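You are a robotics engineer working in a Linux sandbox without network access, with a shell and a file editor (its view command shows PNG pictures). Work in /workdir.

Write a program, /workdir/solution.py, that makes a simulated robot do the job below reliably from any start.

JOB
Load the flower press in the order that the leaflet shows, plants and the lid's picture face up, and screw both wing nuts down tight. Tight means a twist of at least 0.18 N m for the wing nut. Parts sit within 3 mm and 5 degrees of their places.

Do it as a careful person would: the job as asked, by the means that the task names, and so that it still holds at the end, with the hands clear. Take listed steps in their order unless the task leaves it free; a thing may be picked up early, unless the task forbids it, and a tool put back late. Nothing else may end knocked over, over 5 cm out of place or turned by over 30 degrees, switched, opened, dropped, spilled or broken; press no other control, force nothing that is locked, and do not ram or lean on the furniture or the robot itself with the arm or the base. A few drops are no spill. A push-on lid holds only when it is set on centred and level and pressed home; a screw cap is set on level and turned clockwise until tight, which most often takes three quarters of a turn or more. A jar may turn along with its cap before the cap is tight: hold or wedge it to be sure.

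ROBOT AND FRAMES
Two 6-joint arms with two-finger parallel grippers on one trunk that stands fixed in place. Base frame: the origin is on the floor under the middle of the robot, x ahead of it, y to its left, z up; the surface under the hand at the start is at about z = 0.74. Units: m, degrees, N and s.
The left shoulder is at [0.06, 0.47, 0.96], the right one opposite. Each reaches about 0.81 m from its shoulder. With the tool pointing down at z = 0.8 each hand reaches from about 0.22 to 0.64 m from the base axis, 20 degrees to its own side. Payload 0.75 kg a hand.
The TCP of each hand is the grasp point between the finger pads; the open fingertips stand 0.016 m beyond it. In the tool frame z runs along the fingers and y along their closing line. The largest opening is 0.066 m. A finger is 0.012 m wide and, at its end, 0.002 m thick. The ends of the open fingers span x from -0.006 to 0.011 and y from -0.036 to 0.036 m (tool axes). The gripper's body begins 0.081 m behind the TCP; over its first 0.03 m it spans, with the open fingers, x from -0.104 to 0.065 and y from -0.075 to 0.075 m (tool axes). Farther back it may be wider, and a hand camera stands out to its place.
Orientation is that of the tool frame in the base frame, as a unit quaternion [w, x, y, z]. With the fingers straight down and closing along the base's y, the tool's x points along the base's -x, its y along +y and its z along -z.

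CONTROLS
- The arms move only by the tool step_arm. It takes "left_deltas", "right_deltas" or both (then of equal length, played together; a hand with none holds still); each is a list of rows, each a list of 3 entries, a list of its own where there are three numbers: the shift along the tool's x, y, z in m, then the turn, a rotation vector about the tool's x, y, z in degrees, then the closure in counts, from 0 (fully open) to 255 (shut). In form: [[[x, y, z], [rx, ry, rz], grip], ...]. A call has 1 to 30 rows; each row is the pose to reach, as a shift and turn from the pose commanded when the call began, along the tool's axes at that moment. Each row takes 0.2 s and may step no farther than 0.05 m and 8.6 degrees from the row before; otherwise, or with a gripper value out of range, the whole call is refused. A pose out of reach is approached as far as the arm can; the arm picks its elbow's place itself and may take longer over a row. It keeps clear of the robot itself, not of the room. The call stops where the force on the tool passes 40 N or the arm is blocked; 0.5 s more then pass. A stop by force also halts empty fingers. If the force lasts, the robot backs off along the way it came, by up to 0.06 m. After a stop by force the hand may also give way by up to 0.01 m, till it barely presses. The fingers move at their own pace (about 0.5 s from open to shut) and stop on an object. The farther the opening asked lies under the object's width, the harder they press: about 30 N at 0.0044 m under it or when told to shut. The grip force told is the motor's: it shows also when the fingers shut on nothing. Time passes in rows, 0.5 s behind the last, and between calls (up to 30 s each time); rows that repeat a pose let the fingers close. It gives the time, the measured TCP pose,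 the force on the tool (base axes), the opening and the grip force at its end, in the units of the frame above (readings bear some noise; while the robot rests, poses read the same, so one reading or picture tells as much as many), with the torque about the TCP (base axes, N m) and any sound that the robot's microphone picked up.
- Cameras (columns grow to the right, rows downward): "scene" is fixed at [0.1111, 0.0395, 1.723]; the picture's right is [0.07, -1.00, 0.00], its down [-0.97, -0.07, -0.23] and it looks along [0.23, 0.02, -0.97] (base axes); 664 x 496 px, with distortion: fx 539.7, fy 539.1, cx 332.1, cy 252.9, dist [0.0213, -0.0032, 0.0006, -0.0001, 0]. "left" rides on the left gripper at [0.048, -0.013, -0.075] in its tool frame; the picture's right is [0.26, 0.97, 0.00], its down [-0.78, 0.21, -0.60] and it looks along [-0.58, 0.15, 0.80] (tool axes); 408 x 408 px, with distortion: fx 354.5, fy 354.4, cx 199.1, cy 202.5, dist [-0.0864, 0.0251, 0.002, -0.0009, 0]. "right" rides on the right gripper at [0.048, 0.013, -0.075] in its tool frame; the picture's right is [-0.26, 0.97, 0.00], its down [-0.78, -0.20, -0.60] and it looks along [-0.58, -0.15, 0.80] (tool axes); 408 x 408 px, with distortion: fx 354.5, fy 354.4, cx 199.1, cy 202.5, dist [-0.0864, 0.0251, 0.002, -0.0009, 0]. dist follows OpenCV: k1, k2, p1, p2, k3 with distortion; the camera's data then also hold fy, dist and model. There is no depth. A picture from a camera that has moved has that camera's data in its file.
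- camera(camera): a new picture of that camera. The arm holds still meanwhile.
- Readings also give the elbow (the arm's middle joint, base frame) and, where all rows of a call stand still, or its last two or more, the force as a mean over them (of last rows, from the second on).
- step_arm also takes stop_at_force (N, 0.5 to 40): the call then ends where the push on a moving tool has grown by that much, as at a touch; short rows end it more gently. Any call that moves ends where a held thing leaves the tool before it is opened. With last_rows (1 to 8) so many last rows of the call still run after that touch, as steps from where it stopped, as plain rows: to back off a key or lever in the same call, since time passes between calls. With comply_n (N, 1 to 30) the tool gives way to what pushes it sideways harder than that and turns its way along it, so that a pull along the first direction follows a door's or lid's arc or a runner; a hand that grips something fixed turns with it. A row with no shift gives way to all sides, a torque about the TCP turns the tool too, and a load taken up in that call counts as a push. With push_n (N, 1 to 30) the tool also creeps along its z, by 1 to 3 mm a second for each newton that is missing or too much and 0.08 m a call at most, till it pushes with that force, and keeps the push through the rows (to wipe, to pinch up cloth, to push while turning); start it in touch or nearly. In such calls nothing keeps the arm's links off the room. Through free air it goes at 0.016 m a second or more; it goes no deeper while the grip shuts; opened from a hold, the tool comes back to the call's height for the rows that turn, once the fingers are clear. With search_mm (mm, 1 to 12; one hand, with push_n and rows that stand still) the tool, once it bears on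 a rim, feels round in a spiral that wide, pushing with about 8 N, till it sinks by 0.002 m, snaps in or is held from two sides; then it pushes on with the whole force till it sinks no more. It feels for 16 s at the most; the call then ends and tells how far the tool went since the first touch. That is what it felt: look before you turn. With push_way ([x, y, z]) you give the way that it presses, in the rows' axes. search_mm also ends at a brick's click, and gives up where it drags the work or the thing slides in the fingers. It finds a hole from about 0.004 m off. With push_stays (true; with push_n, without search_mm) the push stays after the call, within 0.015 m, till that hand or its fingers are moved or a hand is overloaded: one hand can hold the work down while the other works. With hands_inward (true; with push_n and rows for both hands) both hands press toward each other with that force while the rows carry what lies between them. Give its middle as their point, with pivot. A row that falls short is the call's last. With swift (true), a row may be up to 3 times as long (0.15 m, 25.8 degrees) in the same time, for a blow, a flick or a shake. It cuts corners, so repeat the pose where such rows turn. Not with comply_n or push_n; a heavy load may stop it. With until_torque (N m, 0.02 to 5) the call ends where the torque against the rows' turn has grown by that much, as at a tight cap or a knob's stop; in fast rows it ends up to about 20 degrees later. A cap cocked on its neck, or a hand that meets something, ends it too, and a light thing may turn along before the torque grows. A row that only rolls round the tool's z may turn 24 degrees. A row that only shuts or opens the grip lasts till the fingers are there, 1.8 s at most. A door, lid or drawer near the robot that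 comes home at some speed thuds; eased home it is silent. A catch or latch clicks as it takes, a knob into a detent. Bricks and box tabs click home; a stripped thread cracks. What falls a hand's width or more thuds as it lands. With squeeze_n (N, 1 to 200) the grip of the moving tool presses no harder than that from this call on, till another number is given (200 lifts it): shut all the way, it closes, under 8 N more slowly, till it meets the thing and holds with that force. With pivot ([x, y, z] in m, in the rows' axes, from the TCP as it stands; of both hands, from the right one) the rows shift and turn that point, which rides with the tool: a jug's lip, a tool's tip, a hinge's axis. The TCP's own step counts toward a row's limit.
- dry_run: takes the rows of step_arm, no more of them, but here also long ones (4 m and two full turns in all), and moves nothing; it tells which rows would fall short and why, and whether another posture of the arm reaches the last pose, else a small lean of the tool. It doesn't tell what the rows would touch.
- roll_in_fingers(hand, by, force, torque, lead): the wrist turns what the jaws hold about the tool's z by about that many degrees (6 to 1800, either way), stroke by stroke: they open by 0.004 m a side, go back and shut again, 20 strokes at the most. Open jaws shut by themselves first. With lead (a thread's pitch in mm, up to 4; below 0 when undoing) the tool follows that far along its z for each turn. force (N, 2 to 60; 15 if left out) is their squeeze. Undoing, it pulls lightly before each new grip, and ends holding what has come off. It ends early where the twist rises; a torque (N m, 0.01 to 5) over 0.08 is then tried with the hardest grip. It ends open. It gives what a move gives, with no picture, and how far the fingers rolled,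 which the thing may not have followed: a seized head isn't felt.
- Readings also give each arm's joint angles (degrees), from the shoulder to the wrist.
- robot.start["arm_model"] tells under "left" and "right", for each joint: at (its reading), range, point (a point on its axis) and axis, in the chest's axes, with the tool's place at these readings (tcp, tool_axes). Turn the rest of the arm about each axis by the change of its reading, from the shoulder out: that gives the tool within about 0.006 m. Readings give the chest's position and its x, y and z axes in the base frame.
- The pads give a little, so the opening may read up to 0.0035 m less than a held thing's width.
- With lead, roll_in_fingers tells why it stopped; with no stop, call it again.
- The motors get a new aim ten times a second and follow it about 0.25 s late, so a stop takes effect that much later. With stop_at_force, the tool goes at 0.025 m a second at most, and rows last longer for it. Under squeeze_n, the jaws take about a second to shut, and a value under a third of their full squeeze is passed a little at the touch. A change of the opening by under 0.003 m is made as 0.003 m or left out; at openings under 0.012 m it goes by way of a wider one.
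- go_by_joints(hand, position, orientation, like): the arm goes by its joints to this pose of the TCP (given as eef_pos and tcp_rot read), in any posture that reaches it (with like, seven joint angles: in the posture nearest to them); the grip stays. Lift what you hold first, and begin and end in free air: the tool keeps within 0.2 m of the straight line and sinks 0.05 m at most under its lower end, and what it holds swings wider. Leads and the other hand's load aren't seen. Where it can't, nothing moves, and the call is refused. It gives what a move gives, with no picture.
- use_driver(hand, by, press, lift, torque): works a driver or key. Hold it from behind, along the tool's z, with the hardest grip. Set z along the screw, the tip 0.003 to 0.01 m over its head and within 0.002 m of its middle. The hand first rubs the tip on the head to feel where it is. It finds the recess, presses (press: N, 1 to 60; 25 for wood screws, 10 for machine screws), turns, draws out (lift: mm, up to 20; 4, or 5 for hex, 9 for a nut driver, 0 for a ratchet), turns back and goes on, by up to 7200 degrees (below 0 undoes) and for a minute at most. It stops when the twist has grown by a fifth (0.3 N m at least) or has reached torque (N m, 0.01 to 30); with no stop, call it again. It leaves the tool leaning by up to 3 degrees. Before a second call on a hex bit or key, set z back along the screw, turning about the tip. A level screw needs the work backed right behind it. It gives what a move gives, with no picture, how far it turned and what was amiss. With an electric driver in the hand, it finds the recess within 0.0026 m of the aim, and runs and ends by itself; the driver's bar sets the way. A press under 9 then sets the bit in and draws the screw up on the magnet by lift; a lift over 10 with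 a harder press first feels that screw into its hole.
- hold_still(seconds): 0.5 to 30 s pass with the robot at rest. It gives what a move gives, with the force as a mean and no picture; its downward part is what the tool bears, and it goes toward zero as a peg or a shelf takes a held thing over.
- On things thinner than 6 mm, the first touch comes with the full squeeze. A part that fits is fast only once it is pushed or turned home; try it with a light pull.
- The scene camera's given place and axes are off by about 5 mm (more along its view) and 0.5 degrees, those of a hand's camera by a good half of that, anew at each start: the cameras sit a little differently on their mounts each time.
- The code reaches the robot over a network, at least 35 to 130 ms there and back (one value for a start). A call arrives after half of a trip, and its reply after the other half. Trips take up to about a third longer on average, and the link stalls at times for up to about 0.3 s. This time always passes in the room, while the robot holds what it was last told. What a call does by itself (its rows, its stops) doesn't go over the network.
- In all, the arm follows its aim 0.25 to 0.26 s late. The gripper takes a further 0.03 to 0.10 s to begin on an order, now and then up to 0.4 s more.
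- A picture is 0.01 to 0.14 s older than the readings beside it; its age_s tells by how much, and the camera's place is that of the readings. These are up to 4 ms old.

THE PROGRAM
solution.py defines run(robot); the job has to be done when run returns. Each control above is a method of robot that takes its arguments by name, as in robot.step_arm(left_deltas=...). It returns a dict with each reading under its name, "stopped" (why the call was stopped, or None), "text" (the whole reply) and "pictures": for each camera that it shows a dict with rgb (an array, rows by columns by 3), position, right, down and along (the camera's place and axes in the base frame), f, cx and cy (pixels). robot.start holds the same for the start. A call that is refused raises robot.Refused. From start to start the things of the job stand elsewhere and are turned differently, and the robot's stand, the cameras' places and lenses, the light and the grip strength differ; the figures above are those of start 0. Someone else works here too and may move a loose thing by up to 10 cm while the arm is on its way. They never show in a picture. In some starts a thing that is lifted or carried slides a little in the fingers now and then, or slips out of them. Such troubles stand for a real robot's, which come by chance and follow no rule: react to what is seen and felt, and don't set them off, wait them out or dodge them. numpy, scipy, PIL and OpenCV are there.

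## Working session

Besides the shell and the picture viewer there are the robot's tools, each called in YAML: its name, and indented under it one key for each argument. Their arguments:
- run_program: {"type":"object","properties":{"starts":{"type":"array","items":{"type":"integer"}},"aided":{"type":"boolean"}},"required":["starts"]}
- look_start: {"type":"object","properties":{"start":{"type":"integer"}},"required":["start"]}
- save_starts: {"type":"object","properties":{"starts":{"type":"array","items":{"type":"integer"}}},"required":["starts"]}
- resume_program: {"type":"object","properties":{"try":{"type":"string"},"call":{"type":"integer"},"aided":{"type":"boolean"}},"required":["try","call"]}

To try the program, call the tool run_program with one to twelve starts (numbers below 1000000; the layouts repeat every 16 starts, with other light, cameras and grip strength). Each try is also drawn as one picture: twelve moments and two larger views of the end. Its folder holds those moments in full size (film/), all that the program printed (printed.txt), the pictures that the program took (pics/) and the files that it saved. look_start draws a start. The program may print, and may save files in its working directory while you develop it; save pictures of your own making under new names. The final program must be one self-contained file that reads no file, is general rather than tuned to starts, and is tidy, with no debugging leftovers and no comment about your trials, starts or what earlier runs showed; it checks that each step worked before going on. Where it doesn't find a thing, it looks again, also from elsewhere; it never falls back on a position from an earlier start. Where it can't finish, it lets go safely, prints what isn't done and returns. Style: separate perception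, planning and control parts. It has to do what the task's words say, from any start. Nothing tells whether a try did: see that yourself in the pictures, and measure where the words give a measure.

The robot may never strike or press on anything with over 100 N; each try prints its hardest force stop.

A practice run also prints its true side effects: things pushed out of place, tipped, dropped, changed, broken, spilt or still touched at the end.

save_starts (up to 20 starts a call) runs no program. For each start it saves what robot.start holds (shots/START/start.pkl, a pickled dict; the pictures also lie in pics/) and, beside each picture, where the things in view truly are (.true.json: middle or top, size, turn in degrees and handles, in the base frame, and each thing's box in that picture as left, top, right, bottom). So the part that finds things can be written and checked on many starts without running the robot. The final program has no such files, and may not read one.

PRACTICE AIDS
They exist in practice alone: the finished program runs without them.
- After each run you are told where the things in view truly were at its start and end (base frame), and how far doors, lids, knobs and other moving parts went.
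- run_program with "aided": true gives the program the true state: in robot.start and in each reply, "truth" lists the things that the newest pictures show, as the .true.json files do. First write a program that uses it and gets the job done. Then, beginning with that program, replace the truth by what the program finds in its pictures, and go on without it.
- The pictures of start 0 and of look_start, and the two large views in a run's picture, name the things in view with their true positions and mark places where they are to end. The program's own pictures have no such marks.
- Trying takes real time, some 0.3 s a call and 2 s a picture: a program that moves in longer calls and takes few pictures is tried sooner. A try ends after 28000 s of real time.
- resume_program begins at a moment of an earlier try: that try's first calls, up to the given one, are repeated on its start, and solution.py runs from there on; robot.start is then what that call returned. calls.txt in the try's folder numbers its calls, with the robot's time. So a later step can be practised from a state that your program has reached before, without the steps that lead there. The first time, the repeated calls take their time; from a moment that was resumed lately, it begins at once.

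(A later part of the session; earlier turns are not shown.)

View /workdir/view/m.png

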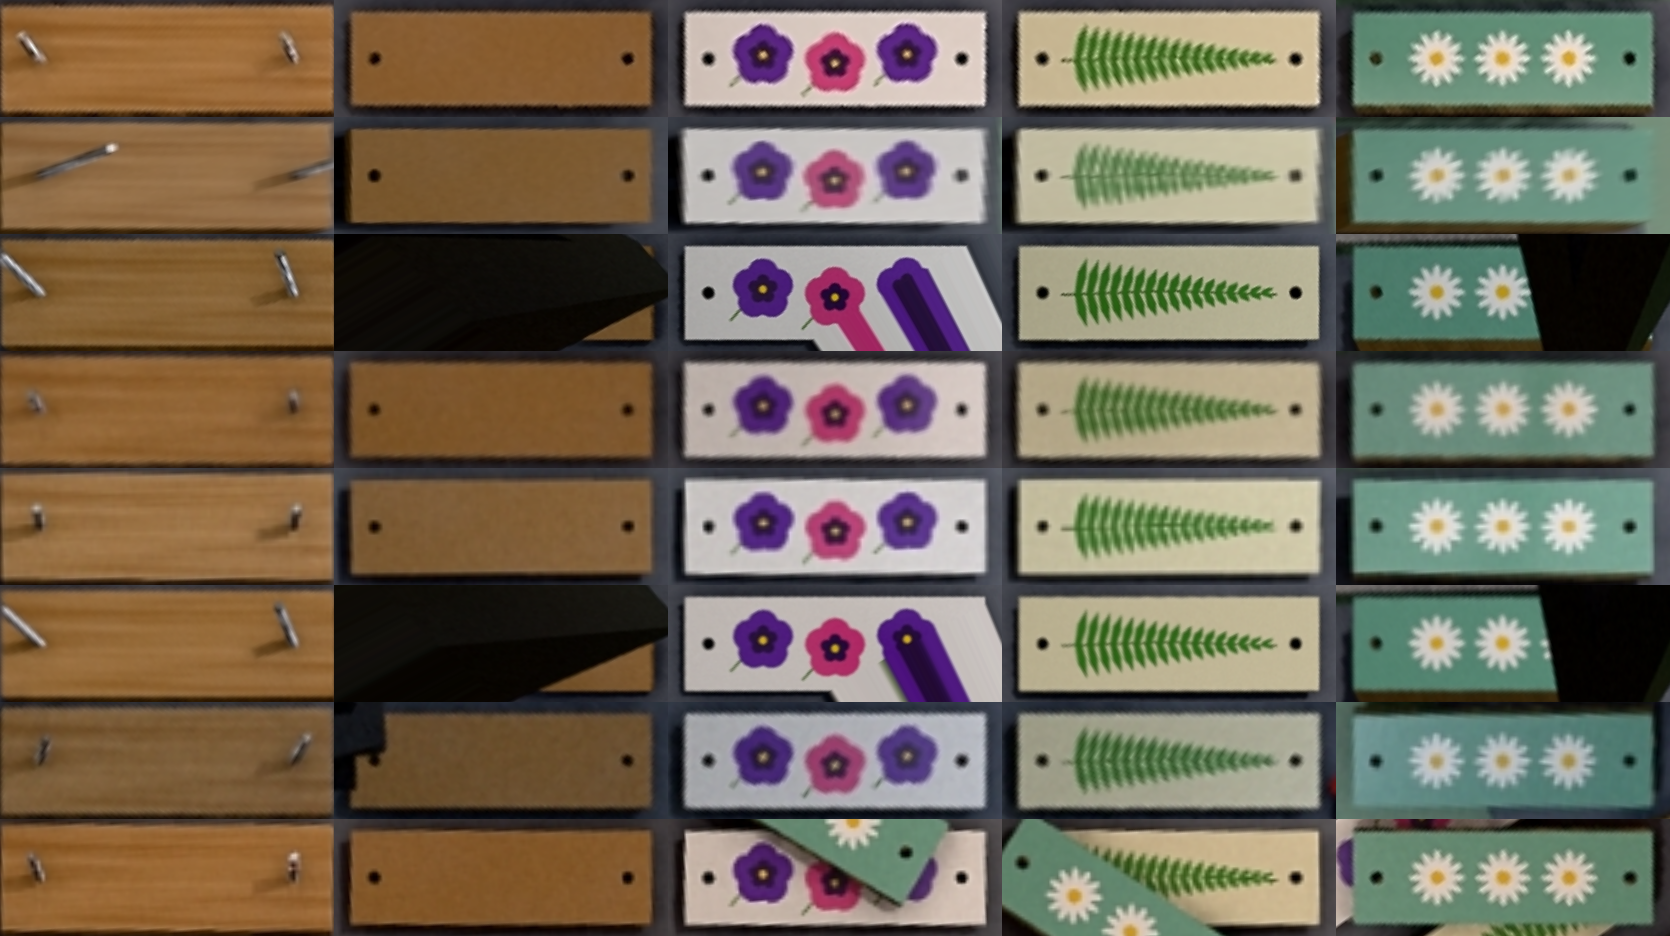

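```bash
cd /workdir; ls; ls src dev runs | head -80; cat src/00_head.py
```

```text
dev
pics
runs
shots
solution.py
src
start0
view
dev:
collect.py
ctl0.py
ctl1.py
e1.py
e2.py
e3.py
env.py
kin0.py
lib0.py
mont.py
p1.py
p2.py
p3.py
p4.py
p5.py
p6.py
t1.py
t2.py
t3.py
t4.py
t5.py
t5b.py
t6.py
tab.py
tab2.py
vis0.py

runs:
002_start2
003_start0
004_start10
004_start3
005_start3
006_start3
009_start10
009_start3
010_start3
011_start0
011_start1
011_start13
011_start14
011_start15
011_start2
011_start4
011_start40
011_start5
011_start6
011_start8
011_start9

src:
00_head.py
10_shapes.py
20_belief.py
30_find.py
"""Load the flower press as its leaflet shows and screw both wing nuts tight.

Parts of this file: geometry, the known shapes, perception, planning, control, and the job itself.
Lengths are in metres and angles in radians, unless a name or a comment says otherwise.
"""
import itertools

import cv2
import numpy as np
from scipy.spatial import ConvexHull
from scipy.spatial.transform import Rotation

MM = 0.001
DEG = np.pi / 180
SIDES = ("left", "right")
UP = np.array([0.0, 0.0, 1.0])


class Trouble(Exception):
    """A step did not work out."""


# ======================================================================================================
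# Geometry: a pose is a 4 x 4 matrix; a twist is a shift and a turn about the pose's own origin
# ======================================================================================================

def unit(v):
    return v / (np.linalg.norm(v, axis=-1, keepdims=True) + 1e-12)


def rotation(v):
    """Rotation matrix of a rotation vector."""
    x, y, z = v
    angle = (x * x + y * y + z * z) ** 0.5 + 1e-12
    k = np.array([[0, -z, y], [z, 0, -x], [-y, x, 0]]) / angle
    return np.eye(3) + np.sin(angle) * k + (1 - np.cos(angle)) * k @ k


def rotation_vector(matrix):
    return Rotation.from_matrix(matrix).as_rotvec()


def frame(axes=None, origin=(0, 0, 0)):
    pose = np.eye(4)
    if axes is not None:
        pose[:3, :3] = axes
    pose[:3, 3] = origin
    return pose


def shift(x=0.0, y=0.0, z=0.0):
    return frame(origin=(x, y, z))


def turn(x=0.0, y=0.0, z=0.0):
    return frame(rotation((x, y, z)))


def inverse(pose):
    return frame(pose[:3, :3].T, -pose[:3, :3].T @ pose[:3, 3])


def apply(pose, points):
    return np.asarray(points) @ pose[:3, :3].T + pose[:3, 3]


def nudged(pose, twist):
    return frame(rotation(twist[3:]) @ pose[:3, :3], pose[:3, 3] + twist[:3])


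def twist_to(goal, pose):
    return np.r_[goal[:3, 3] - pose[:3, 3], rotation_vector(goal[:3, :3] @ pose[:3, :3].T)]


def raised(pose, height):
    return shift(z=height) @ pose


def heading(pose):
    return np.arctan2(pose[1, 0], pose[0, 0])


def slant(pose):
    return np.arccos(np.clip(pose[2, 2], -1, 1))


def wrapped(angle, period=2 * np.pi):
    return (angle + period / 2) % period - period / 2


def angle_about(axis, start, end):
    """The turn about a unit axis that brings one direction nearest to another."""
    return np.arctan2(axis @ np.cross(start, end), start @ end - (axis @ start) * (axis @ end))


def squared_up(matrix):
    u, _, vt = np.linalg.svd(matrix)
    return u @ vt


def spread(lengths, angles):
    """Standard deviations of a twist, from millimetres and degrees."""
    return np.r_[np.broadcast_to(lengths, 3) * MM, np.broadcast_to(angles, 3) * DEG]


class Kinematics:
    """One arm as its motors read it: waist, shoulder, elbow, forearm roll, wrist pitch, wrist roll."""

    JOINTS = [0, 1, 3, 4, 5, 6]

    def __init__(self, model, chest):
        self.zero = np.radians(model["at"])[self.JOINTS]
        self.limits = np.radians(model["range"])[self.JOINTS].T + [[3 * DEG], [-3 * DEG]]
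        self.axes = unit(np.array(model["axis"])[self.JOINTS])
        self.points = np.array(model["point"])[self.JOINTS] + chest
        self.tool = frame(squared_up(np.transpose(model["tool_axes"])), np.add(model["tcp"], chest))
        self.shoulder, elbow, wrist = self.points[[1, 2, 4]]
        self.upper, self.fore = np.linalg.norm(elbow - self.shoulder), np.linalg.norm(wrist - elbow)
        self.wrist_in_tool = apply(inverse(self.tool), wrist)
        self.big_zero = self.zero[:3] - self._big_joints(wrist)

    def chain(self, q):
        """The tool's pose, and a point on each joint's axis with that axis."""
        axes, origin = np.eye(3), np.zeros(3)
        points, directions = [], []
        for axis, point, angle in zip(self.axes, self.points, q - self.zero):
            points.append(axes @ point + origin)
            directions.append(axes @ axis)
            axes = axes @ rotation(axis * angle)
            origin = points[-1] - axes @ point
        return frame(axes, origin) @ self.tool, np.array(points), np.array(directions)

    def forward(self, q):
        return self.chain(q)[0]

    def jacobian(self, q):
        tool, points, axes = self.chain(q)
        return np.c_[np.cross(axes, tool[:3, 3] - points), axes].T

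    def load(self, q):
        """Rough torque of the arm's own weight on each joint, in N m."""
        tool, points, axes = self.chain(q)
        centres = np.array([(points[1] + points[2]) / 2, points[3], apply(tool, (-0.01, 0, -0.11))])
        weights = np.array([[0, 0, 0], [8, 7, 8], [0, 7, 8], [0, 0, 8], [0, 0, 8], [0, 0, 8]])
        levers = weights @ centres - weights.sum(1)[:, None] * points
        return axes[:, 1] * levers[:, 0] - axes[:, 0] * levers[:, 1]

    def stretch(self, tool):
        return np.linalg.norm(apply(tool, self.wrist_in_tool) - self.shoulder) / (self.upper + self.fore)

    def _big_joints(self, wrist):
        x, y, z = wrist - self.shoulder
        cosine = (x * x + y * y + z * z - self.upper ** 2 - self.fore ** 2) / (2 * self.upper * self.fore)
        bend = np.arccos(np.clip(cosine, -1, 1))
        lean = np.arctan2(np.hypot(x, y), z) - np.arctan2(self.fore * np.sin(bend),
                                                          self.upper + self.fore * np.cos(bend))
        return np.array([self.axes[0, 2] * np.arctan2(y, x), lean, bend])

    def posture(self, tool):
        """Joint angles for a tool pose, elbow up and wrist bent down; limits are not looked at."""
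        q = self.zero.copy()
        q[:3] = self.big_zero + self._big_joints(apply(tool, self.wrist_in_tool))
        rest = tool[:3, :3] @ self.tool[:3, :3].T
        for axis, angle in zip(self.axes[:3], q - self.zero):
            rest = rotation(-axis * angle) @ rest
        roll, pitch, spin = self.axes[3:]
        bend = angle_about(pitch, roll, spin)
        by_pitch = np.sign(bend) * np.arccos(np.clip(roll @ rest @ spin, -1, 1)) - bend
        by_roll = angle_about(roll, rotation(pitch * by_pitch) @ spin, rest @ spin)
        rest = rotation(-pitch * by_pitch) @ rotation(-roll * by_roll) @ rest
        q[3:] = wrapped(q[3:] + [by_roll, by_pitch, angle_about(spin, pitch, rest @ pitch)])
        return q

    def comfortable(self, q, margin=0.0):
        """Whether a posture keeps clear of the joints' limits, of full stretch and of a straight wrist."""
        room = margin * DEG * np.array([2, 2, 5, 5, 5, 8])
        inside = np.all(q > self.limits[0] + room) and np.all(q < self.limits[1] - room)
        bent = q[2] - self.big_zero[2] > 16 * DEG + room[2] and q[4] > 12 * DEG + room[4]
        return bool(inside and bent and abs(q[3]) < 125 * DEG - room[3])
```

```bash
cd /workdir; cat src/10_shapes.py
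```

```text
# ======================================================================================================
# Shapes of the things and of the robot
# ======================================================================================================

TABLE_Z = 0.740
BOARD_Z = 0.746
REST_Z = 0.755
BASE_Z = 0.758
BOLT_Z = 0.792
HOLES = np.array([[-0.076, 0, 0], [0.076, 0, 0]])
HOLE_RADIUS = 0.0035
PLATE_LENGTH, PLATE_WIDTH = 0.180, 0.056
OPEN_GAP = 0.0661
FINGERTIP = np.array([0.0038, 0, 0.016])


class Solid:
    """A convex body, given by its corners."""

    def __init__(self, corners):
        self.corners = np.array(corners, float)
        faces = np.unique(ConvexHull(self.corners).equations.round(5), axis=0)
        self.normals, self.offsets = faces[:, :3], faces[:, 3]

    def distance(self, points):
        return (points @ self.normals.T + self.offsets).max(-1)

    def hides(self, eye, points, margin):
        rate = (points - eye) @ self.normals.T
        meets = (margin - self.normals @ eye - self.offsets) / np.where(rate == 0, 1e-12, rate)
        enters, leaves = np.where(rate < 0, meets, 0).max(1), np.where(rate >= 0, meets, 1).min(1)
        return (enters > 0) & (enters < leaves)


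def box(x, y, z):
    return Solid(list(itertools.product(x, y, z)))


def ring(radius, count, z=0.0):
    angles = np.arange(count) * 2 * np.pi / count
    return np.c_[radius * np.cos(angles), radius * np.sin(angles), np.full(count, z)]


def between(start, end, fractions):
    return np.asarray(start) + np.outer(fractions, np.subtract(end, start))


class Slab:
    """A flat oblong. Its origin is the middle of its top face, with x along its length."""

    def __init__(self, length, width, thickness, holes=False, corner=0.003, side_share=0.0):
        self.length, self.width, self.thickness, self.side_share = length, width, thickness, side_share
        self.solids = [box((-length / 2, length / 2), (-width / 2, width / 2), (-thickness, 0))]
        points, normals = [], []
        for normal, out, run in zip(ring(1, 4), [length / 2, width / 2] * 2, [width / 2, length / 2] * 2):
            steps = np.linspace(corner - run, run - corner, int(2 * run / max(0.004, corner / 2)))
            points.append(out * normal + np.outer(steps, np.cross(UP, normal)))
            normals.append(np.tile(normal, (len(steps), 1)))
        for hole in HOLES if holes else ():
            points.append(hole + ring(HOLE_RADIUS, 12))
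            normals.append(-ring(1, 12))
        self.edge = np.concatenate([np.full(len(p), i) for i, p in enumerate(points)])
        self.points, self.normals = np.vstack(points), np.vstack(normals)
        self.border = (self.points - min(0.004, width / 8) * self.normals)[self.edge < 4]

    def outline(self, eye, reach):
        """Points, tangents and edge numbers of the top face, with the face on the tangents' left.

        A thin side face moves the edge that is seen down by side_share of it; with None, such edges are left
        out. So are holes, while the search for edges reaches farther (reach, as an angle) than their radius.
        """
        points = self.points.copy()
        facing = ((eye - points) * self.normals).sum(1) > 0
        keep = (self.edge < 4) | (reach * np.linalg.norm(eye - points, axis=1) < 0.8 * HOLE_RADIUS)
        if self.side_share is None:
            keep &= ~facing
        else:
            points[facing, 2] -= self.side_share * self.thickness
        return points[keep], np.cross(UP, self.normals[keep]), self.edge[keep]

    @staticmethod
    def contrast(profiles, inside):
        """Edge strength: how fast the colour leaves that of the face, the first departure counting most."""
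        away = np.linalg.norm(profiles - inside, axis=2)
        change = np.linalg.norm(profiles[:, 2:] - profiles[:, :-2], axis=2)
        before = np.pad(away, ((0, 0), (3, 0)), "edge")[:, :change.shape[1]]
        return change, (away[:, 2:] > away[:, :-2]) / (1 + (before / (20 + 0.2 * np.linalg.norm(inside))) ** 2)


class Fingers:
    """The edges of the open fingers that a hand's own camera sees, in the tool frame."""

    # x, distance outside the pad and z of: the tip's two ends, the far edge's end, the outer edge's ends (mm)
    NEARER = [(9.5, 0, 19.0), (-3.6, 0, 19.7), (-7.2, 0, -25), (15.7, 10.8, -15), (7.86, 2, 16)]
    FARTHER = [(9.5, 0, 15.4), (-1.39, 0, 15.42), (-9.8, 0, -25), (15.7, 10.14, -15), (8.11, 2, 16)]

    def __init__(self, side, gap):
        points, tangents = [], []
        for sign in (-1, 1):
            corners = np.array(self.NEARER if (sign < 0) == (side == "left") else self.FARTHER) * MM
            a, b, c, d, e = (corners + [0, gap / 2, 0]) * [1, sign, 1]
            for start, end, fractions in ((a, b, np.linspace(0.25, 0.75, 8)), (b, c, np.linspace(0.06, 0.9, 16)),
                                          (d, e, np.linspace(0.2, 0.85, 14))):
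                points.append(between(start, end, fractions))
                tangents.append(np.tile(sign * unit(end - start), (len(fractions), 1)))
        self.edge = np.concatenate([np.full(len(p), i) for i, p in enumerate(points)])
        self.points, self.tangents = np.vstack(points), np.vstack(tangents)
        self.border, self.solids = self.points, []

    def outline(self, eye, reach):
        return self.points, self.tangents, self.edge

    @staticmethod
    def contrast(profiles, inside):
        """Edge strength: the first rise from black."""
        level = profiles.max(2)
        return level[:, 2:] - level[:, :-2], 15 / (15 + np.maximum.accumulate(level, 1)[:, :-2])


def redness(colours):
    """From 0 to 1: how surely colours belong to a wing nut."""
    red, green, blue = np.moveaxis(colours, -1, 0)
    return np.clip(((red - np.maximum(green, blue) - 0.6 * np.abs(green - blue)) / (red + green + 25) - 0.1) / 0.3, 0, 1)


class WingNut:
    """A wing nut. Its origin is the middle of its underside, with z along the bore and x along the wings."""

    HUB = (8.0, 7.2, 12.1)  # radius at the foot and at the top, and height (mm)
    WING = [(6.5, 2), (12.8, 2.8), (18.9, 10.3), (20, 14), (18.8, 19.2), (15.5, 21), (10.8, 20.3), (5.9, 12)]
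    WING_THICKNESS = 3.5

    def __init__(self):
        foot, top, height = np.array(self.HUB) * MM
        wing = np.array([(x, y * self.WING_THICKNESS / 2, z) for x, z in self.WING for y in (-1, 1)]) * MM
        self.solids = [Solid(np.r_[ring(foot, 20), ring(top, 20, height)]), Solid(wing), Solid(wing * [-1, 1, 1])]
        self.corners = np.vstack([solid.corners for solid in self.solids])
        self.border = np.array([solid.corners.mean(0) for solid in self.solids])
        self.middle = np.array([0, 0, 0.010])

    def outline(self, eye, reach):
        """Points, tangents and part numbers of the silhouette."""
        sight = unit(self.middle - eye)
        across = unit(np.cross(sight, np.eye(3)[np.abs(sight).argmin()]))
        points, tangents, edge = [], [], []
        for number, solid in enumerate(self.solids):
            rays = solid.corners - eye
            flat = rays @ np.c_[across, np.cross(across, sight)] / (rays @ sight)[:, None]
            loop = solid.corners[ConvexHull(flat).vertices]
            runs = np.roll(loop, -1, 0) - loop
            ends = np.cumsum(np.linalg.norm(runs, axis=1))
            marks = np.arange(0.5 * MM, ends[-1], 1.2 * MM)
            run = np.searchsorted(ends, marks)
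            rim = loop[run] + runs[run] + unit(runs[run]) * (marks - ends[run])[:, None]
            free = ~hidden([(other, np.eye(4)) for other in self.solids if other is not solid], eye,
                           2 * rim - eye, 0.6 * MM)
            points.append(rim[free])
            tangents.append(unit(runs[run])[free])
            edge.append(np.full(free.sum(), number))
        return np.vstack(points), np.vstack(tangents), np.concatenate(edge)

    @staticmethod
    def contrast(profiles, inside):
        """Edge strength: the fall of redness."""
        level = redness(profiles)
        return 60 * (level[:, :-2] - level[:, 2:]), 1.0


NUT = WingNut()
BOARD = Slab(0.4692, 0.3594, BOARD_Z - TABLE_Z, corner=0.02, side_share=None)
BASE = Slab(0.1994, 0.0634, BASE_Z - BOARD_Z)
REST = Slab(0.120, 0.028, REST_Z - BOARD_Z)
PLATES = {"card": Slab(PLATE_LENGTH, PLATE_WIDTH, 0.004, holes=True),
          "pansy": Slab(PLATE_LENGTH, PLATE_WIDTH, 0.002, holes=True, side_share=0.35),
          "fern": Slab(PLATE_LENGTH, PLATE_WIDTH, 0.002, holes=True, side_share=0.35),
          "lid": Slab(PLATE_LENGTH, PLATE_WIDTH, 0.012, holes=True)}
LEAFLET_ORDER = ("card", "pansy", "card", "fern", "card", "lid")

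# The kit, in the frame of the base's top face: x along the base, y toward the leaflet
BOARD_PLACE = shift(0, -0.050, BOARD_Z - BASE_Z)
REST_PLACES = [shift(x, y, REST_Z - BASE_Z) for x in (-0.115, 0.115) for y in (-0.175, -0.087, 0.085)]
BOLTS = [Solid(hole + np.r_[ring(0.0025, 6), ring(0.0025, 6, BOLT_Z - BASE_Z)]) for hole in HOLES]
LEAFLET = Solid([(x, y, z + TABLE_Z - BASE_Z) for x in (-0.21, 0.21)
                 for y, z in ((0.1385, 0), (0.332, 0.265), (0.40, 0))])

# The gripper, in the tool frame; the y of a finger counts from its pad
FINGER = Solid([(x, y, z) for xs, back, z in (((-0.002, 0.0095), 0.002, 0.016), ((-0.019, 0.027), 0.027, -0.081))
                for x in xs for y in (0, back)])
PALM = [box((-0.030, 0.030), (-0.075, 0.075), (-0.111, -0.081)), box((-0.104, 0), (-0.025, 0.025), (-0.13, -0.081)),
        box((0.03, 0.07), (-0.035, 0.035), (-0.115, -0.068)), box((-0.05, 0.05), (-0.04, 0.04), (-0.23, -0.11))]
LINK = box((-0.055, 0.055), (-0.05, 0.05), (-0.03, 0.33))
CAMERA_MOUNTS = {"left": frame(rotation((-0.54367, -0.4187, 1.26389)), (0.0483, -0.0126, -0.0748)),
                 "right": frame(rotation((-0.44817, -0.58213, 1.75979)), (0.0481, 0.0127, -0.0749))}


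def gripper_parts(tool, gap):
    """The solids of a gripper, each with its pose."""
    finger = shift(y=gap / 2)
    return [(FINGER, tool @ finger), (FINGER, tool @ np.diag([1, -1, 1, 1]) @ finger)] + [(s, tool) for s in PALM]


def link_parts(kinematics, q):
    """The solids of the upper arm and the forearm, each with its pose."""
    _, points, axes = kinematics.chain(q)
    parts = []
    for start, end in (points[[1, 2]], points[[2, 4]]):
        along = unit(end - start)
        parts.append((LINK, frame(np.c_[np.cross(axes[1], along), axes[1], along], start)))
    return parts


def hidden(parts, eye, points, margin=MM):
    """Which points the parts hide from an eye."""
    behind = np.zeros(len(points), bool)
    for solid, pose in parts:
        back = inverse(pose)
        behind |= solid.hides(apply(back, eye), apply(back, points), margin)
    return behind


def clearance(parts, points):
    """How near the points come to the parts; less than zero inside them."""
    return min((solid.distance(apply(inverse(pose), points)).min() for solid, pose in parts), default=1.0)
```

```bash
cd /workdir; cat src/20_belief.py src/30_find.py
```

```text
# ======================================================================================================
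# Perception I: what is believed about cameras, hands and things, and how pictures correct it
# ======================================================================================================

class Belief:
    """Everything that is uncertain, as one Gaussian. Its owners keep the index of their own part."""

    def __init__(self):
        self.mean, self.covariance = np.zeros(0), np.zeros((0, 0))

    def add(self, deviations):
        count = len(deviations)
        self.mean = np.pad(self.mean, (0, count))
        self.covariance = np.pad(self.covariance, (0, count))
        index = np.arange(len(self.mean) - count, len(self.mean))
        self.loosen(index, deviations)
        return index

    def loosen(self, index, deviations, keep=1.0):
        """Keep a share of what is known of a part, and add new doubt."""
        self.mean[index] *= keep
        self.covariance[index] *= keep
        self.covariance[:, index] *= keep
        self.covariance[index, index] += np.square(deviations)

    def sensitivity(self, items):
        """How the poses of the items move with the state: six rows for each."""
        matrix = np.zeros((6 * len(items), len(self.mean)))
        for row, item in enumerate(items):
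            pose = item.pose()
            for i in item.index():
                self.mean[i] += 1e-6
                moved = item.pose()
                self.mean[i] -= 1e-6
                spin = moved[:3, :3] @ pose[:3, :3].T
                matrix[6 * row:6 * row + 6, i] = np.r_[moved[:3, 3] - pose[:3, 3], spin[[2, 0, 1], [1, 2, 0]]] / 1e-6
        return matrix

    def doubt(self, item):
        """Covariance of an item's pose."""
        matrix = self.sensitivity([item])
        return matrix @ self.covariance @ matrix.T


class Hand:
    """Where a tool truly is for what the motors read: offsets of joints and stand, and give under load."""

    STRAY = spread(0.5, 0.12)

    def __init__(self, belief, kinematics, q):
        self.belief, self.kinematics, self.q, self.gap = belief, kinematics, q, OPEN_GAP
        self.offsets = belief.add(np.array([0.9, 0.9, 0.9, 2.8, 2.8, 2.8]) * DEG)
        self.give = belief.add(np.array([0, 0.15, 0.2, 0.6, 0.6, 0]) * DEG)
        self.stand = belief.add(spread(12, (0.3, 0.3, 0.05)))
        self.stray = belief.add(self.STRAY)

    def index(self):
        return np.r_[self.offsets, self.give, self.stand, self.stray]

    def moved_to(self, q, gap):
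        """Take new readings. What the model cannot explain is forgotten as the posture changes."""
        keep = np.exp(-np.linalg.norm(q - self.q) / (40 * DEG) - 0.02)
        self.belief.loosen(self.stray, self.STRAY * np.sqrt(1 - keep ** 2), keep)
        self.q, self.gap = q, gap

    def true_joints(self, q):
        state = self.belief.mean
        return q + state[self.offsets] + state[self.give] * self.kinematics.load(q)

    def true_stand(self):
        shoulder = frame(origin=self.kinematics.shoulder)
        return nudged(shoulder, self.belief.mean[self.stand]) @ inverse(shoulder)

    def pose(self, q=None):
        tool = self.kinematics.forward(self.true_joints(self.q if q is None else q))
        return nudged(self.true_stand() @ tool, self.belief.mean[self.stray])

    def posture(self, tool, margin=0.0):
        """The readings at which the tool truly has this pose, or None where the arm cannot work."""
        state = self.belief.mean
        goal = inverse(self.true_stand()) @ nudged(tool, -state[self.stray])
        if self.kinematics.stretch(goal) > 0.998:
            return None
        true = self.kinematics.posture(goal)
        q = true - state[self.offsets] - state[self.give] * self.kinematics.load(true)
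        return q if self.kinematics.comfortable(q, margin) else None

    def parts(self, q=None):
        q = self.q if q is None else q
        links = [(solid, self.true_stand() @ pose) for solid, pose in link_parts(self.kinematics, self.true_joints(q))]
        return gripper_parts(self.pose(q), self.gap) + links


class Thing:
    """A camera or a body. Its pose is an uncertain twist of an anchor, in the room or in a hand."""

    def __init__(self, belief, anchor, deviations=None, holder=None, shape=None, kind=None):
        self.belief, self.anchor, self.holder, self.shape, self.kind = belief, anchor, holder, shape, kind
        self.own = belief.add([] if deviations is None else deviations)

    def index(self):
        return np.r_[self.own, self.holder.index()] if self.holder else self.own

    def local(self):
        return nudged(self.anchor, self.belief.mean[self.own]) if len(self.own) else self.anchor

    def pose(self):
        return self.holder.pose() @ self.local() if self.holder else self.local()

    def put(self, pose, deviations, holder=None):
        """Start afresh from a pose in the room; the deviations are along the holder's axes."""
        self.holder, self.anchor = holder, inverse(holder.pose()) @ pose if holder else pose
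        self.belief.loosen(self.own, deviations, keep=0.0)

    def loosen(self, deviations):
        self.belief.loosen(self.own, deviations)

    def parts(self):
        pose = self.pose()
        return [(solid, pose) for solid in self.shape.solids]


class View:
    """A picture, with the lens model and the camera that took it."""

    def __init__(self, picture, camera):
        self.camera = camera
        self.image = np.asarray(picture["rgb"], np.float32)
        self.focal = np.array([picture["f"], picture.get("fy", picture["f"])])
        self.centre = np.array([picture["cx"], picture["cy"]])
        self.distortion = np.array(picture.get("dist", np.zeros(5)), float)
        self.size = np.array(self.image.shape[1::-1])

    def pixels(self, points):
        """Where points in the camera's own frame are seen."""
        depth = np.maximum(points[..., 2], 1e-3)
        x, y = np.clip(points[..., 0] / depth, -1.2, 1.2), np.clip(points[..., 1] / depth, -1.2, 1.2)
        k1, k2, p1, p2, k3 = self.distortion.tolist()
        r2 = x * x + y * y
        gain = 1 + r2 * (k1 + r2 * (k2 + r2 * k3))
        return np.stack([x * gain + 2 * p1 * x * y + p2 * (r2 + 2 * x * x),
                         y * gain + 2 * p2 * x * y + p1 * (r2 + 2 * y * y)], -1) * self.focal + self.centre

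    def project(self, points):
        return self.pixels(apply(inverse(self.camera.pose()), points))

    def on_level(self, pixels, z):
        """The points at height z that these pixels show."""
        lens = np.array([[self.focal[0], 0, self.centre[0]], [0, self.focal[1], self.centre[1]], [0, 0, 1]])
        flat = cv2.undistortPoints(np.reshape(pixels, (-1, 1, 2)).astype(float), lens, self.distortion)[:, 0]
        pose = self.camera.pose()
        rays = np.c_[flat, np.ones(len(flat))] @ pose[:3, :3].T
        return pose[:3, 3] + rays * ((z - pose[2, 3]) / np.minimum(rays[:, 2], -1e-3))[:, None]

    def shows(self, pixels, border=2):
        return np.all((pixels > border) & (pixels < self.size - 1 - border), -1)

    def sample(self, pixels, image=None):
        grid = pixels.astype(np.float32).reshape(len(pixels), -1, 2)
        image = self.image if image is None else image
        values = cv2.remap(image, grid, None, cv2.INTER_LINEAR, borderMode=cv2.BORDER_REPLICATE)
        return values.reshape(pixels.shape[:-1] + image.shape[2:])


def picture_pose(picture):
    axes = np.column_stack([picture["right"], picture["down"], picture["along"]])
    return frame(squared_up(axes), picture["position"])


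class Edges:
    """The outline of one thing in one view: where it is expected, and where it is found within reach (pixels)."""

    def __init__(self, view, thing, screens, reach):
        self.view, self.thing, self.reach = view, thing, reach
        camera, pose = view.camera.pose(), thing.pose()
        to_camera = inverse(camera) @ pose
        points, tangents, edge = thing.shape.outline(inverse(to_camera)[:3, 3], reach / view.focal[0])
        pixels = view.pixels(apply(to_camera, points))
        seen = view.shows(pixels, 4) & (apply(to_camera, points)[:, 2] > 0.02)
        if seen.any():
            seen[seen] = ~hidden(screens, camera[:3, 3], apply(pose, points[seen]))
        along = unit(view.pixels(apply(to_camera, points + 1e-4 * tangents)) - pixels)[seen]
        self.points, self.edge, self.pixels = points[seen], edge[seen], pixels[seen]
        self.normals = np.c_[-along[:, 1], along[:, 0]]
        self.found = np.zeros(len(self.points), bool)
        if seen.any() and reach > 0:
            border = thing.shape.border[np.linalg.norm(thing.shape.border - self.points[:, None], axis=2).argmin(1)]
            self._search(along, np.median(view.sample(view.pixels(apply(to_camera, border))), 0))

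    def _search(self, along, inside):
        steps = np.arange(-self.reach - 2, self.reach + 2.01, 0.5)
        lines = self.pixels[:, None] + steps[:, None] * self.normals[:, None]
        profiles = sum(self.view.sample(lines + side * along[:, None]) for side in (-0.8, 0, 0.8)) / 3
        strength, liking = self.thing.shape.contrast(profiles, inside)
        steps = steps[1:-1]
        peaks = (strength > np.roll(strength, 1, 1)) & (strength >= np.roll(strength, -1, 1)) & (strength > 5)
        score = strength * liking * peaks * (np.abs(steps) <= self.reach) * np.exp(-0.7 * (steps / self.reach) ** 2)
        rows, best = np.arange(len(score)), np.clip(score.argmax(1), 1, len(steps) - 2)
        before, top, after = (strength[rows, best + i] for i in (-1, 0, 1))
        offset = steps[best] + np.clip(0.25 * (before - after) / np.minimum(before - 2 * top + after, -1e-6), -.5, .5)
        self.found = score[rows, best] > 1
        self.pixels = self.pixels + offset[:, None] * self.normals

    def misses(self, camera, pose):
        expected = self.view.pixels(apply(inverse(camera) @ pose, self.points))
        return ((self.pixels - expected) * self.normals).sum(1)

    def support(self, within=1.0):
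        """How many points of the outline lie on an edge of the picture, and how many should."""
        close = np.abs(self.misses(self.view.camera.pose(), self.thing.pose())) < within
        return int((close & self.found).sum()), len(self.points)

    def equations(self, camera, pose):
        """Normal equations for the twists of the camera and the thing.

        Blur may move a whole edge or swell a whole outline, so many points of it do not count as independent.
        """
        points = apply(pose, self.points)
        local = apply(inverse(camera), points)
        slope = self.normals * self.view.focal / local[:, 2:]
        slope = np.c_[slope, -(slope * local[:, :2]).sum(1) / local[:, 2]] @ camera[:3, :3].T
        miss = self.misses(camera, pose)
        weight = self.found / (1 + (miss / max(0.5, self.reach / 3)) ** 2) ** 2 / max(0.4, self.reach / 3) ** 2
        shared = np.c_[0.15 * (self.edge[:, None] == np.unique(self.edge)), np.full(len(miss), 0.3)]
        rows = np.c_[-slope, -np.cross(points - camera[:3, 3], slope), slope, np.cross(points - pose[:3, 3], slope), miss]
        weighted = shared * weight[:, None]
        coupling = weighted.T @ rows
        normal = rows.T @ (rows * weight[:, None])
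        normal -= coupling.T @ np.linalg.solve(np.eye(shared.shape[1]) + shared.T @ weighted, coupling)
        return normal[:12, :12], normal[:12, 12]


class Fit:
    """Moves the belief until the outlines of some things lie on a picture's edges. To be kept or undone."""

    def __init__(self, view, things, screens, reaches=(8, 5, 3, 2, 1.5), guess=None):
        self.belief = belief = view.camera.belief
        self.items, self.start = [view.camera] + things, belief.mean.copy()
        sensitivity = belief.sensitivity(self.items)
        self.gain = belief.covariance @ sensitivity.T
        self.doubt = sensitivity @ self.gain
        self.pull = np.zeros(len(self.doubt))
        if guess is not None:
            self.pull[:6] = np.linalg.solve(self.doubt[:6, :6], twist_to(guess, view.camera.pose()))
            belief.mean = self.start + self.gain @ self.pull
        for reach in reaches:
            parts = screens()
            self.edges = [Edges(view, thing, [part for owner, part in parts if owner is not thing], reach)
                          for thing in things]
            for _ in range(3):
                self._improve()
        self.support = {edges.thing: edges.support() for edges in self.edges}

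    def _improve(self):
        size = len(self.pull)
        self.information, gradient = np.zeros((size, size)), np.zeros(size)
        camera = self.items[0].pose()
        for i, edges in enumerate(self.edges, 1):
            if edges.found.any():
                index = np.r_[0:6, 6 * i:6 * i + 6]
                normal, slope = edges.equations(camera, edges.thing.pose())
                self.information[np.ix_(index, index)] += normal
                gradient[index] += slope
        self.system = np.eye(size) + self.information @ self.doubt
        self.pull = np.linalg.solve(self.system, gradient + self.information @ self.doubt @ self.pull)
        self.belief.mean = self.start + self.gain @ self.pull

    def share(self, things=None):
        """The share of the visible outlines that was found, and the number of points found."""
        counts = [self.support[thing] for thing in (self.support if things is None else things)]
        found, expected = np.sum(counts, 0) if counts else (0, 0)
        return found / max(expected, 1), found

    def keep(self):
        change = self.gain @ np.linalg.solve(self.system, self.information) @ self.gain.T
        self.belief.covariance -= (change + change.T) / 2

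    def undo(self):
        self.belief.mean = self.start


def anneal(score, poses, factor, stages, rng, population=1500):
    """Random search for the best of some poses, ever finer.

    score(poses, blur) rates a stack of poses; factor turns unit noise into twists; each stage gives the blur,
    how many poses survive it, and how widely their offspring scatter.
    """
    for blur, survivors, scatter in stages:
        rating = score(poses, blur)
        order = np.argsort(-rating)[:survivors]
        best, best_rating = poses[order[0]], rating[order[0]]
        poses = scattered(np.repeat(poses[order], population // survivors, 0), factor * scatter, rng)
        poses[0] = best
    return best, best_rating


def scattered(poses, factor, rng):
    twists = rng.normal(size=(len(poses), 6)) @ factor.T
    poses = poses.copy()
    poses[:, :3, :3] = Rotation.from_rotvec(twists[:, 3:]).as_matrix() @ poses[:, :3, :3]
    poses[:, :3, 3] += twists[:, :3]
    return poses


def edge_field(view, blur):
    """For each pixel the direction of its colour edge, as a double-angle vector of at most unit length."""
    smooth = cv2.GaussianBlur(np.sqrt(view.image), (0, 0), 0.8)
    dx, dy = (cv2.Sobel(smooth, cv2.CV_32F, *order) / 8 for order in ((1, 0), (0, 1)))
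    xx, yy, xy = (dx * dx).sum(2), (dy * dy).sum(2), (dx * dy).sum(2)
    field = np.dstack([xx - yy, 2 * xy]) / (xx + yy + 0.15)[..., None]
    return cv2.GaussianBlur(field, (0, 0), blur) * np.float32(np.hypot(1, blur / 1.5))


def edge_agreement(view, field, pixels, along):
    """How well outline points with these directions agree with an edge field, from 0 to 1 each."""
    x, y = np.moveaxis(unit(along), -1, 0)
    values = view.sample(pixels, field)
    return np.clip(values[..., 0] * (y * y - x * x) - values[..., 1] * 2 * x * y, 0, 1) * view.shows(pixels)


def search_camera(view, things, rng):
    """The camera pose, within what is believed of it, at which the things' outlines best fit the picture."""
    camera, doubt = view.camera.pose(), view.camera.belief.doubt(view.camera)
    factor = np.linalg.cholesky(doubt + np.diag(spread(0.3, 0.1) ** 2))
    points, tangents = [], []
    for thing in things:
        pose, rim = thing.pose(), np.flatnonzero(thing.shape.edge < 4)[::3]
        points.append(apply(pose, thing.shape.points[rim]))
        tangents.append(np.cross(UP, thing.shape.normals[rim]) @ pose[:3, :3].T)
    points, tangents = np.vstack(points), np.vstack(tangents)
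    near = view.shows(view.project(points), -40)
    if near.sum() < 10:
        return camera
    points, along = points[near], (view.project(points + 1e-4 * tangents) - view.project(points))[near]

    def score(poses, blur):
        pixels = view.pixels((points - poses[:, None, :3, 3]) @ poses[:, :3, :3])
        twists = np.c_[poses[:, :3, 3] - camera[:3, 3],
                       Rotation.from_matrix(poses[:, :3, :3] @ camera[:3, :3].T).as_rotvec()]
        surprise = np.square(np.linalg.solve(factor, twists.T)).sum(0)
        return edge_agreement(view, edge_field(view, blur), pixels, along).sum(1) - 0.15 * surprise

    stages = ((8, 60, 0.3), (5, 30, 0.12), (3, 15, 0.05), (1.5, 5, 0.025), (1.5, 1, 0))
    return anneal(score, scattered(np.tile(camera, (4000, 1, 1)), 1.2 * factor, rng), factor, stages, rng)[0]


# ======================================================================================================
# Perception II: finding things anywhere in a picture
# ======================================================================================================

def frozen(view):
    """The view with its camera fixed where it is now believed to be."""
    still = View.__new__(View)
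    still.__dict__.update(view.__dict__, camera=Thing(view.camera.belief, view.camera.pose()))
    return still


class Silhouette:
    """The red patch around a spot of one view, to be compared with nut poses."""

    SIZE = 72

    def __init__(self, view, spot, screens):
        self.view, camera = view, view.camera.pose()
        self.to_camera = inverse(camera)
        depth = apply(self.to_camera, spot)[2]
        self.step = view.focal[0] * 0.080 / depth / self.SIZE
        self.corner = view.project(spot) - self.step * (self.SIZE - 1) / 2
        grid = self.corner + self.step * np.dstack(np.meshgrid(np.arange(self.SIZE), np.arange(self.SIZE)))
        behind = view.on_level(grid, spot[2])
        self.clear = (view.shows(grid) & ~hidden(screens, camera[:3, 3], behind).reshape(grid.shape[:2])) * 1.0
        self.red = redness(view.sample(grid)) * self.clear

    def overlap(self, pose):
        """Intersection and union of the patch and a nut at this pose."""
        mask = np.zeros(self.red.shape, np.uint8)
        for solid in NUT.solids:
            corners = (self.view.pixels(apply(self.to_camera @ pose, solid.corners)) - self.corner) / self.step
            cv2.fillConvexPoly(mask, cv2.convexHull((corners * 16).astype(np.int32)), 1, shift=4)
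        common = (mask * self.red).sum()
        return common, (mask * self.clear).sum() + self.red.sum() - common


def nut_match(patches, pose):
    common, union = np.sum([patch.overlap(pose) for patch in patches], 0)
    return common / (union + 1)


def search_nut(patches, spot, rng):
    """The pose of a nut near a spot that best explains its red patches, and how well it does."""
    attitudes = [(0, 0), (180, 0), (118, 0), (96, 11), (96, -11), (60, 0), (140, 0)]
    poses = np.array([frame(origin=spot) @ turn(z=yaw * DEG) @ turn(x=tilt * DEG) @ turn(z=roll * DEG)
                      for tilt, roll in attitudes for yaw in range(0, 360, 15)])
    centred = frame(origin=-NUT.middle)

    def score(candidates, _):
        return np.array([nut_match(patches, pose @ centred) for pose in candidates])

    stages = ((0, 20, 1.0), (0, 15, 0.7), (0, 10, 0.5), (0, 6, 0.3), (0, 4, 0.2), (0, 1, 0))
    pose, match = anneal(score, poses, np.diag(spread(2, 9)), stages, rng, population=240)
    return pose @ centred, match
```

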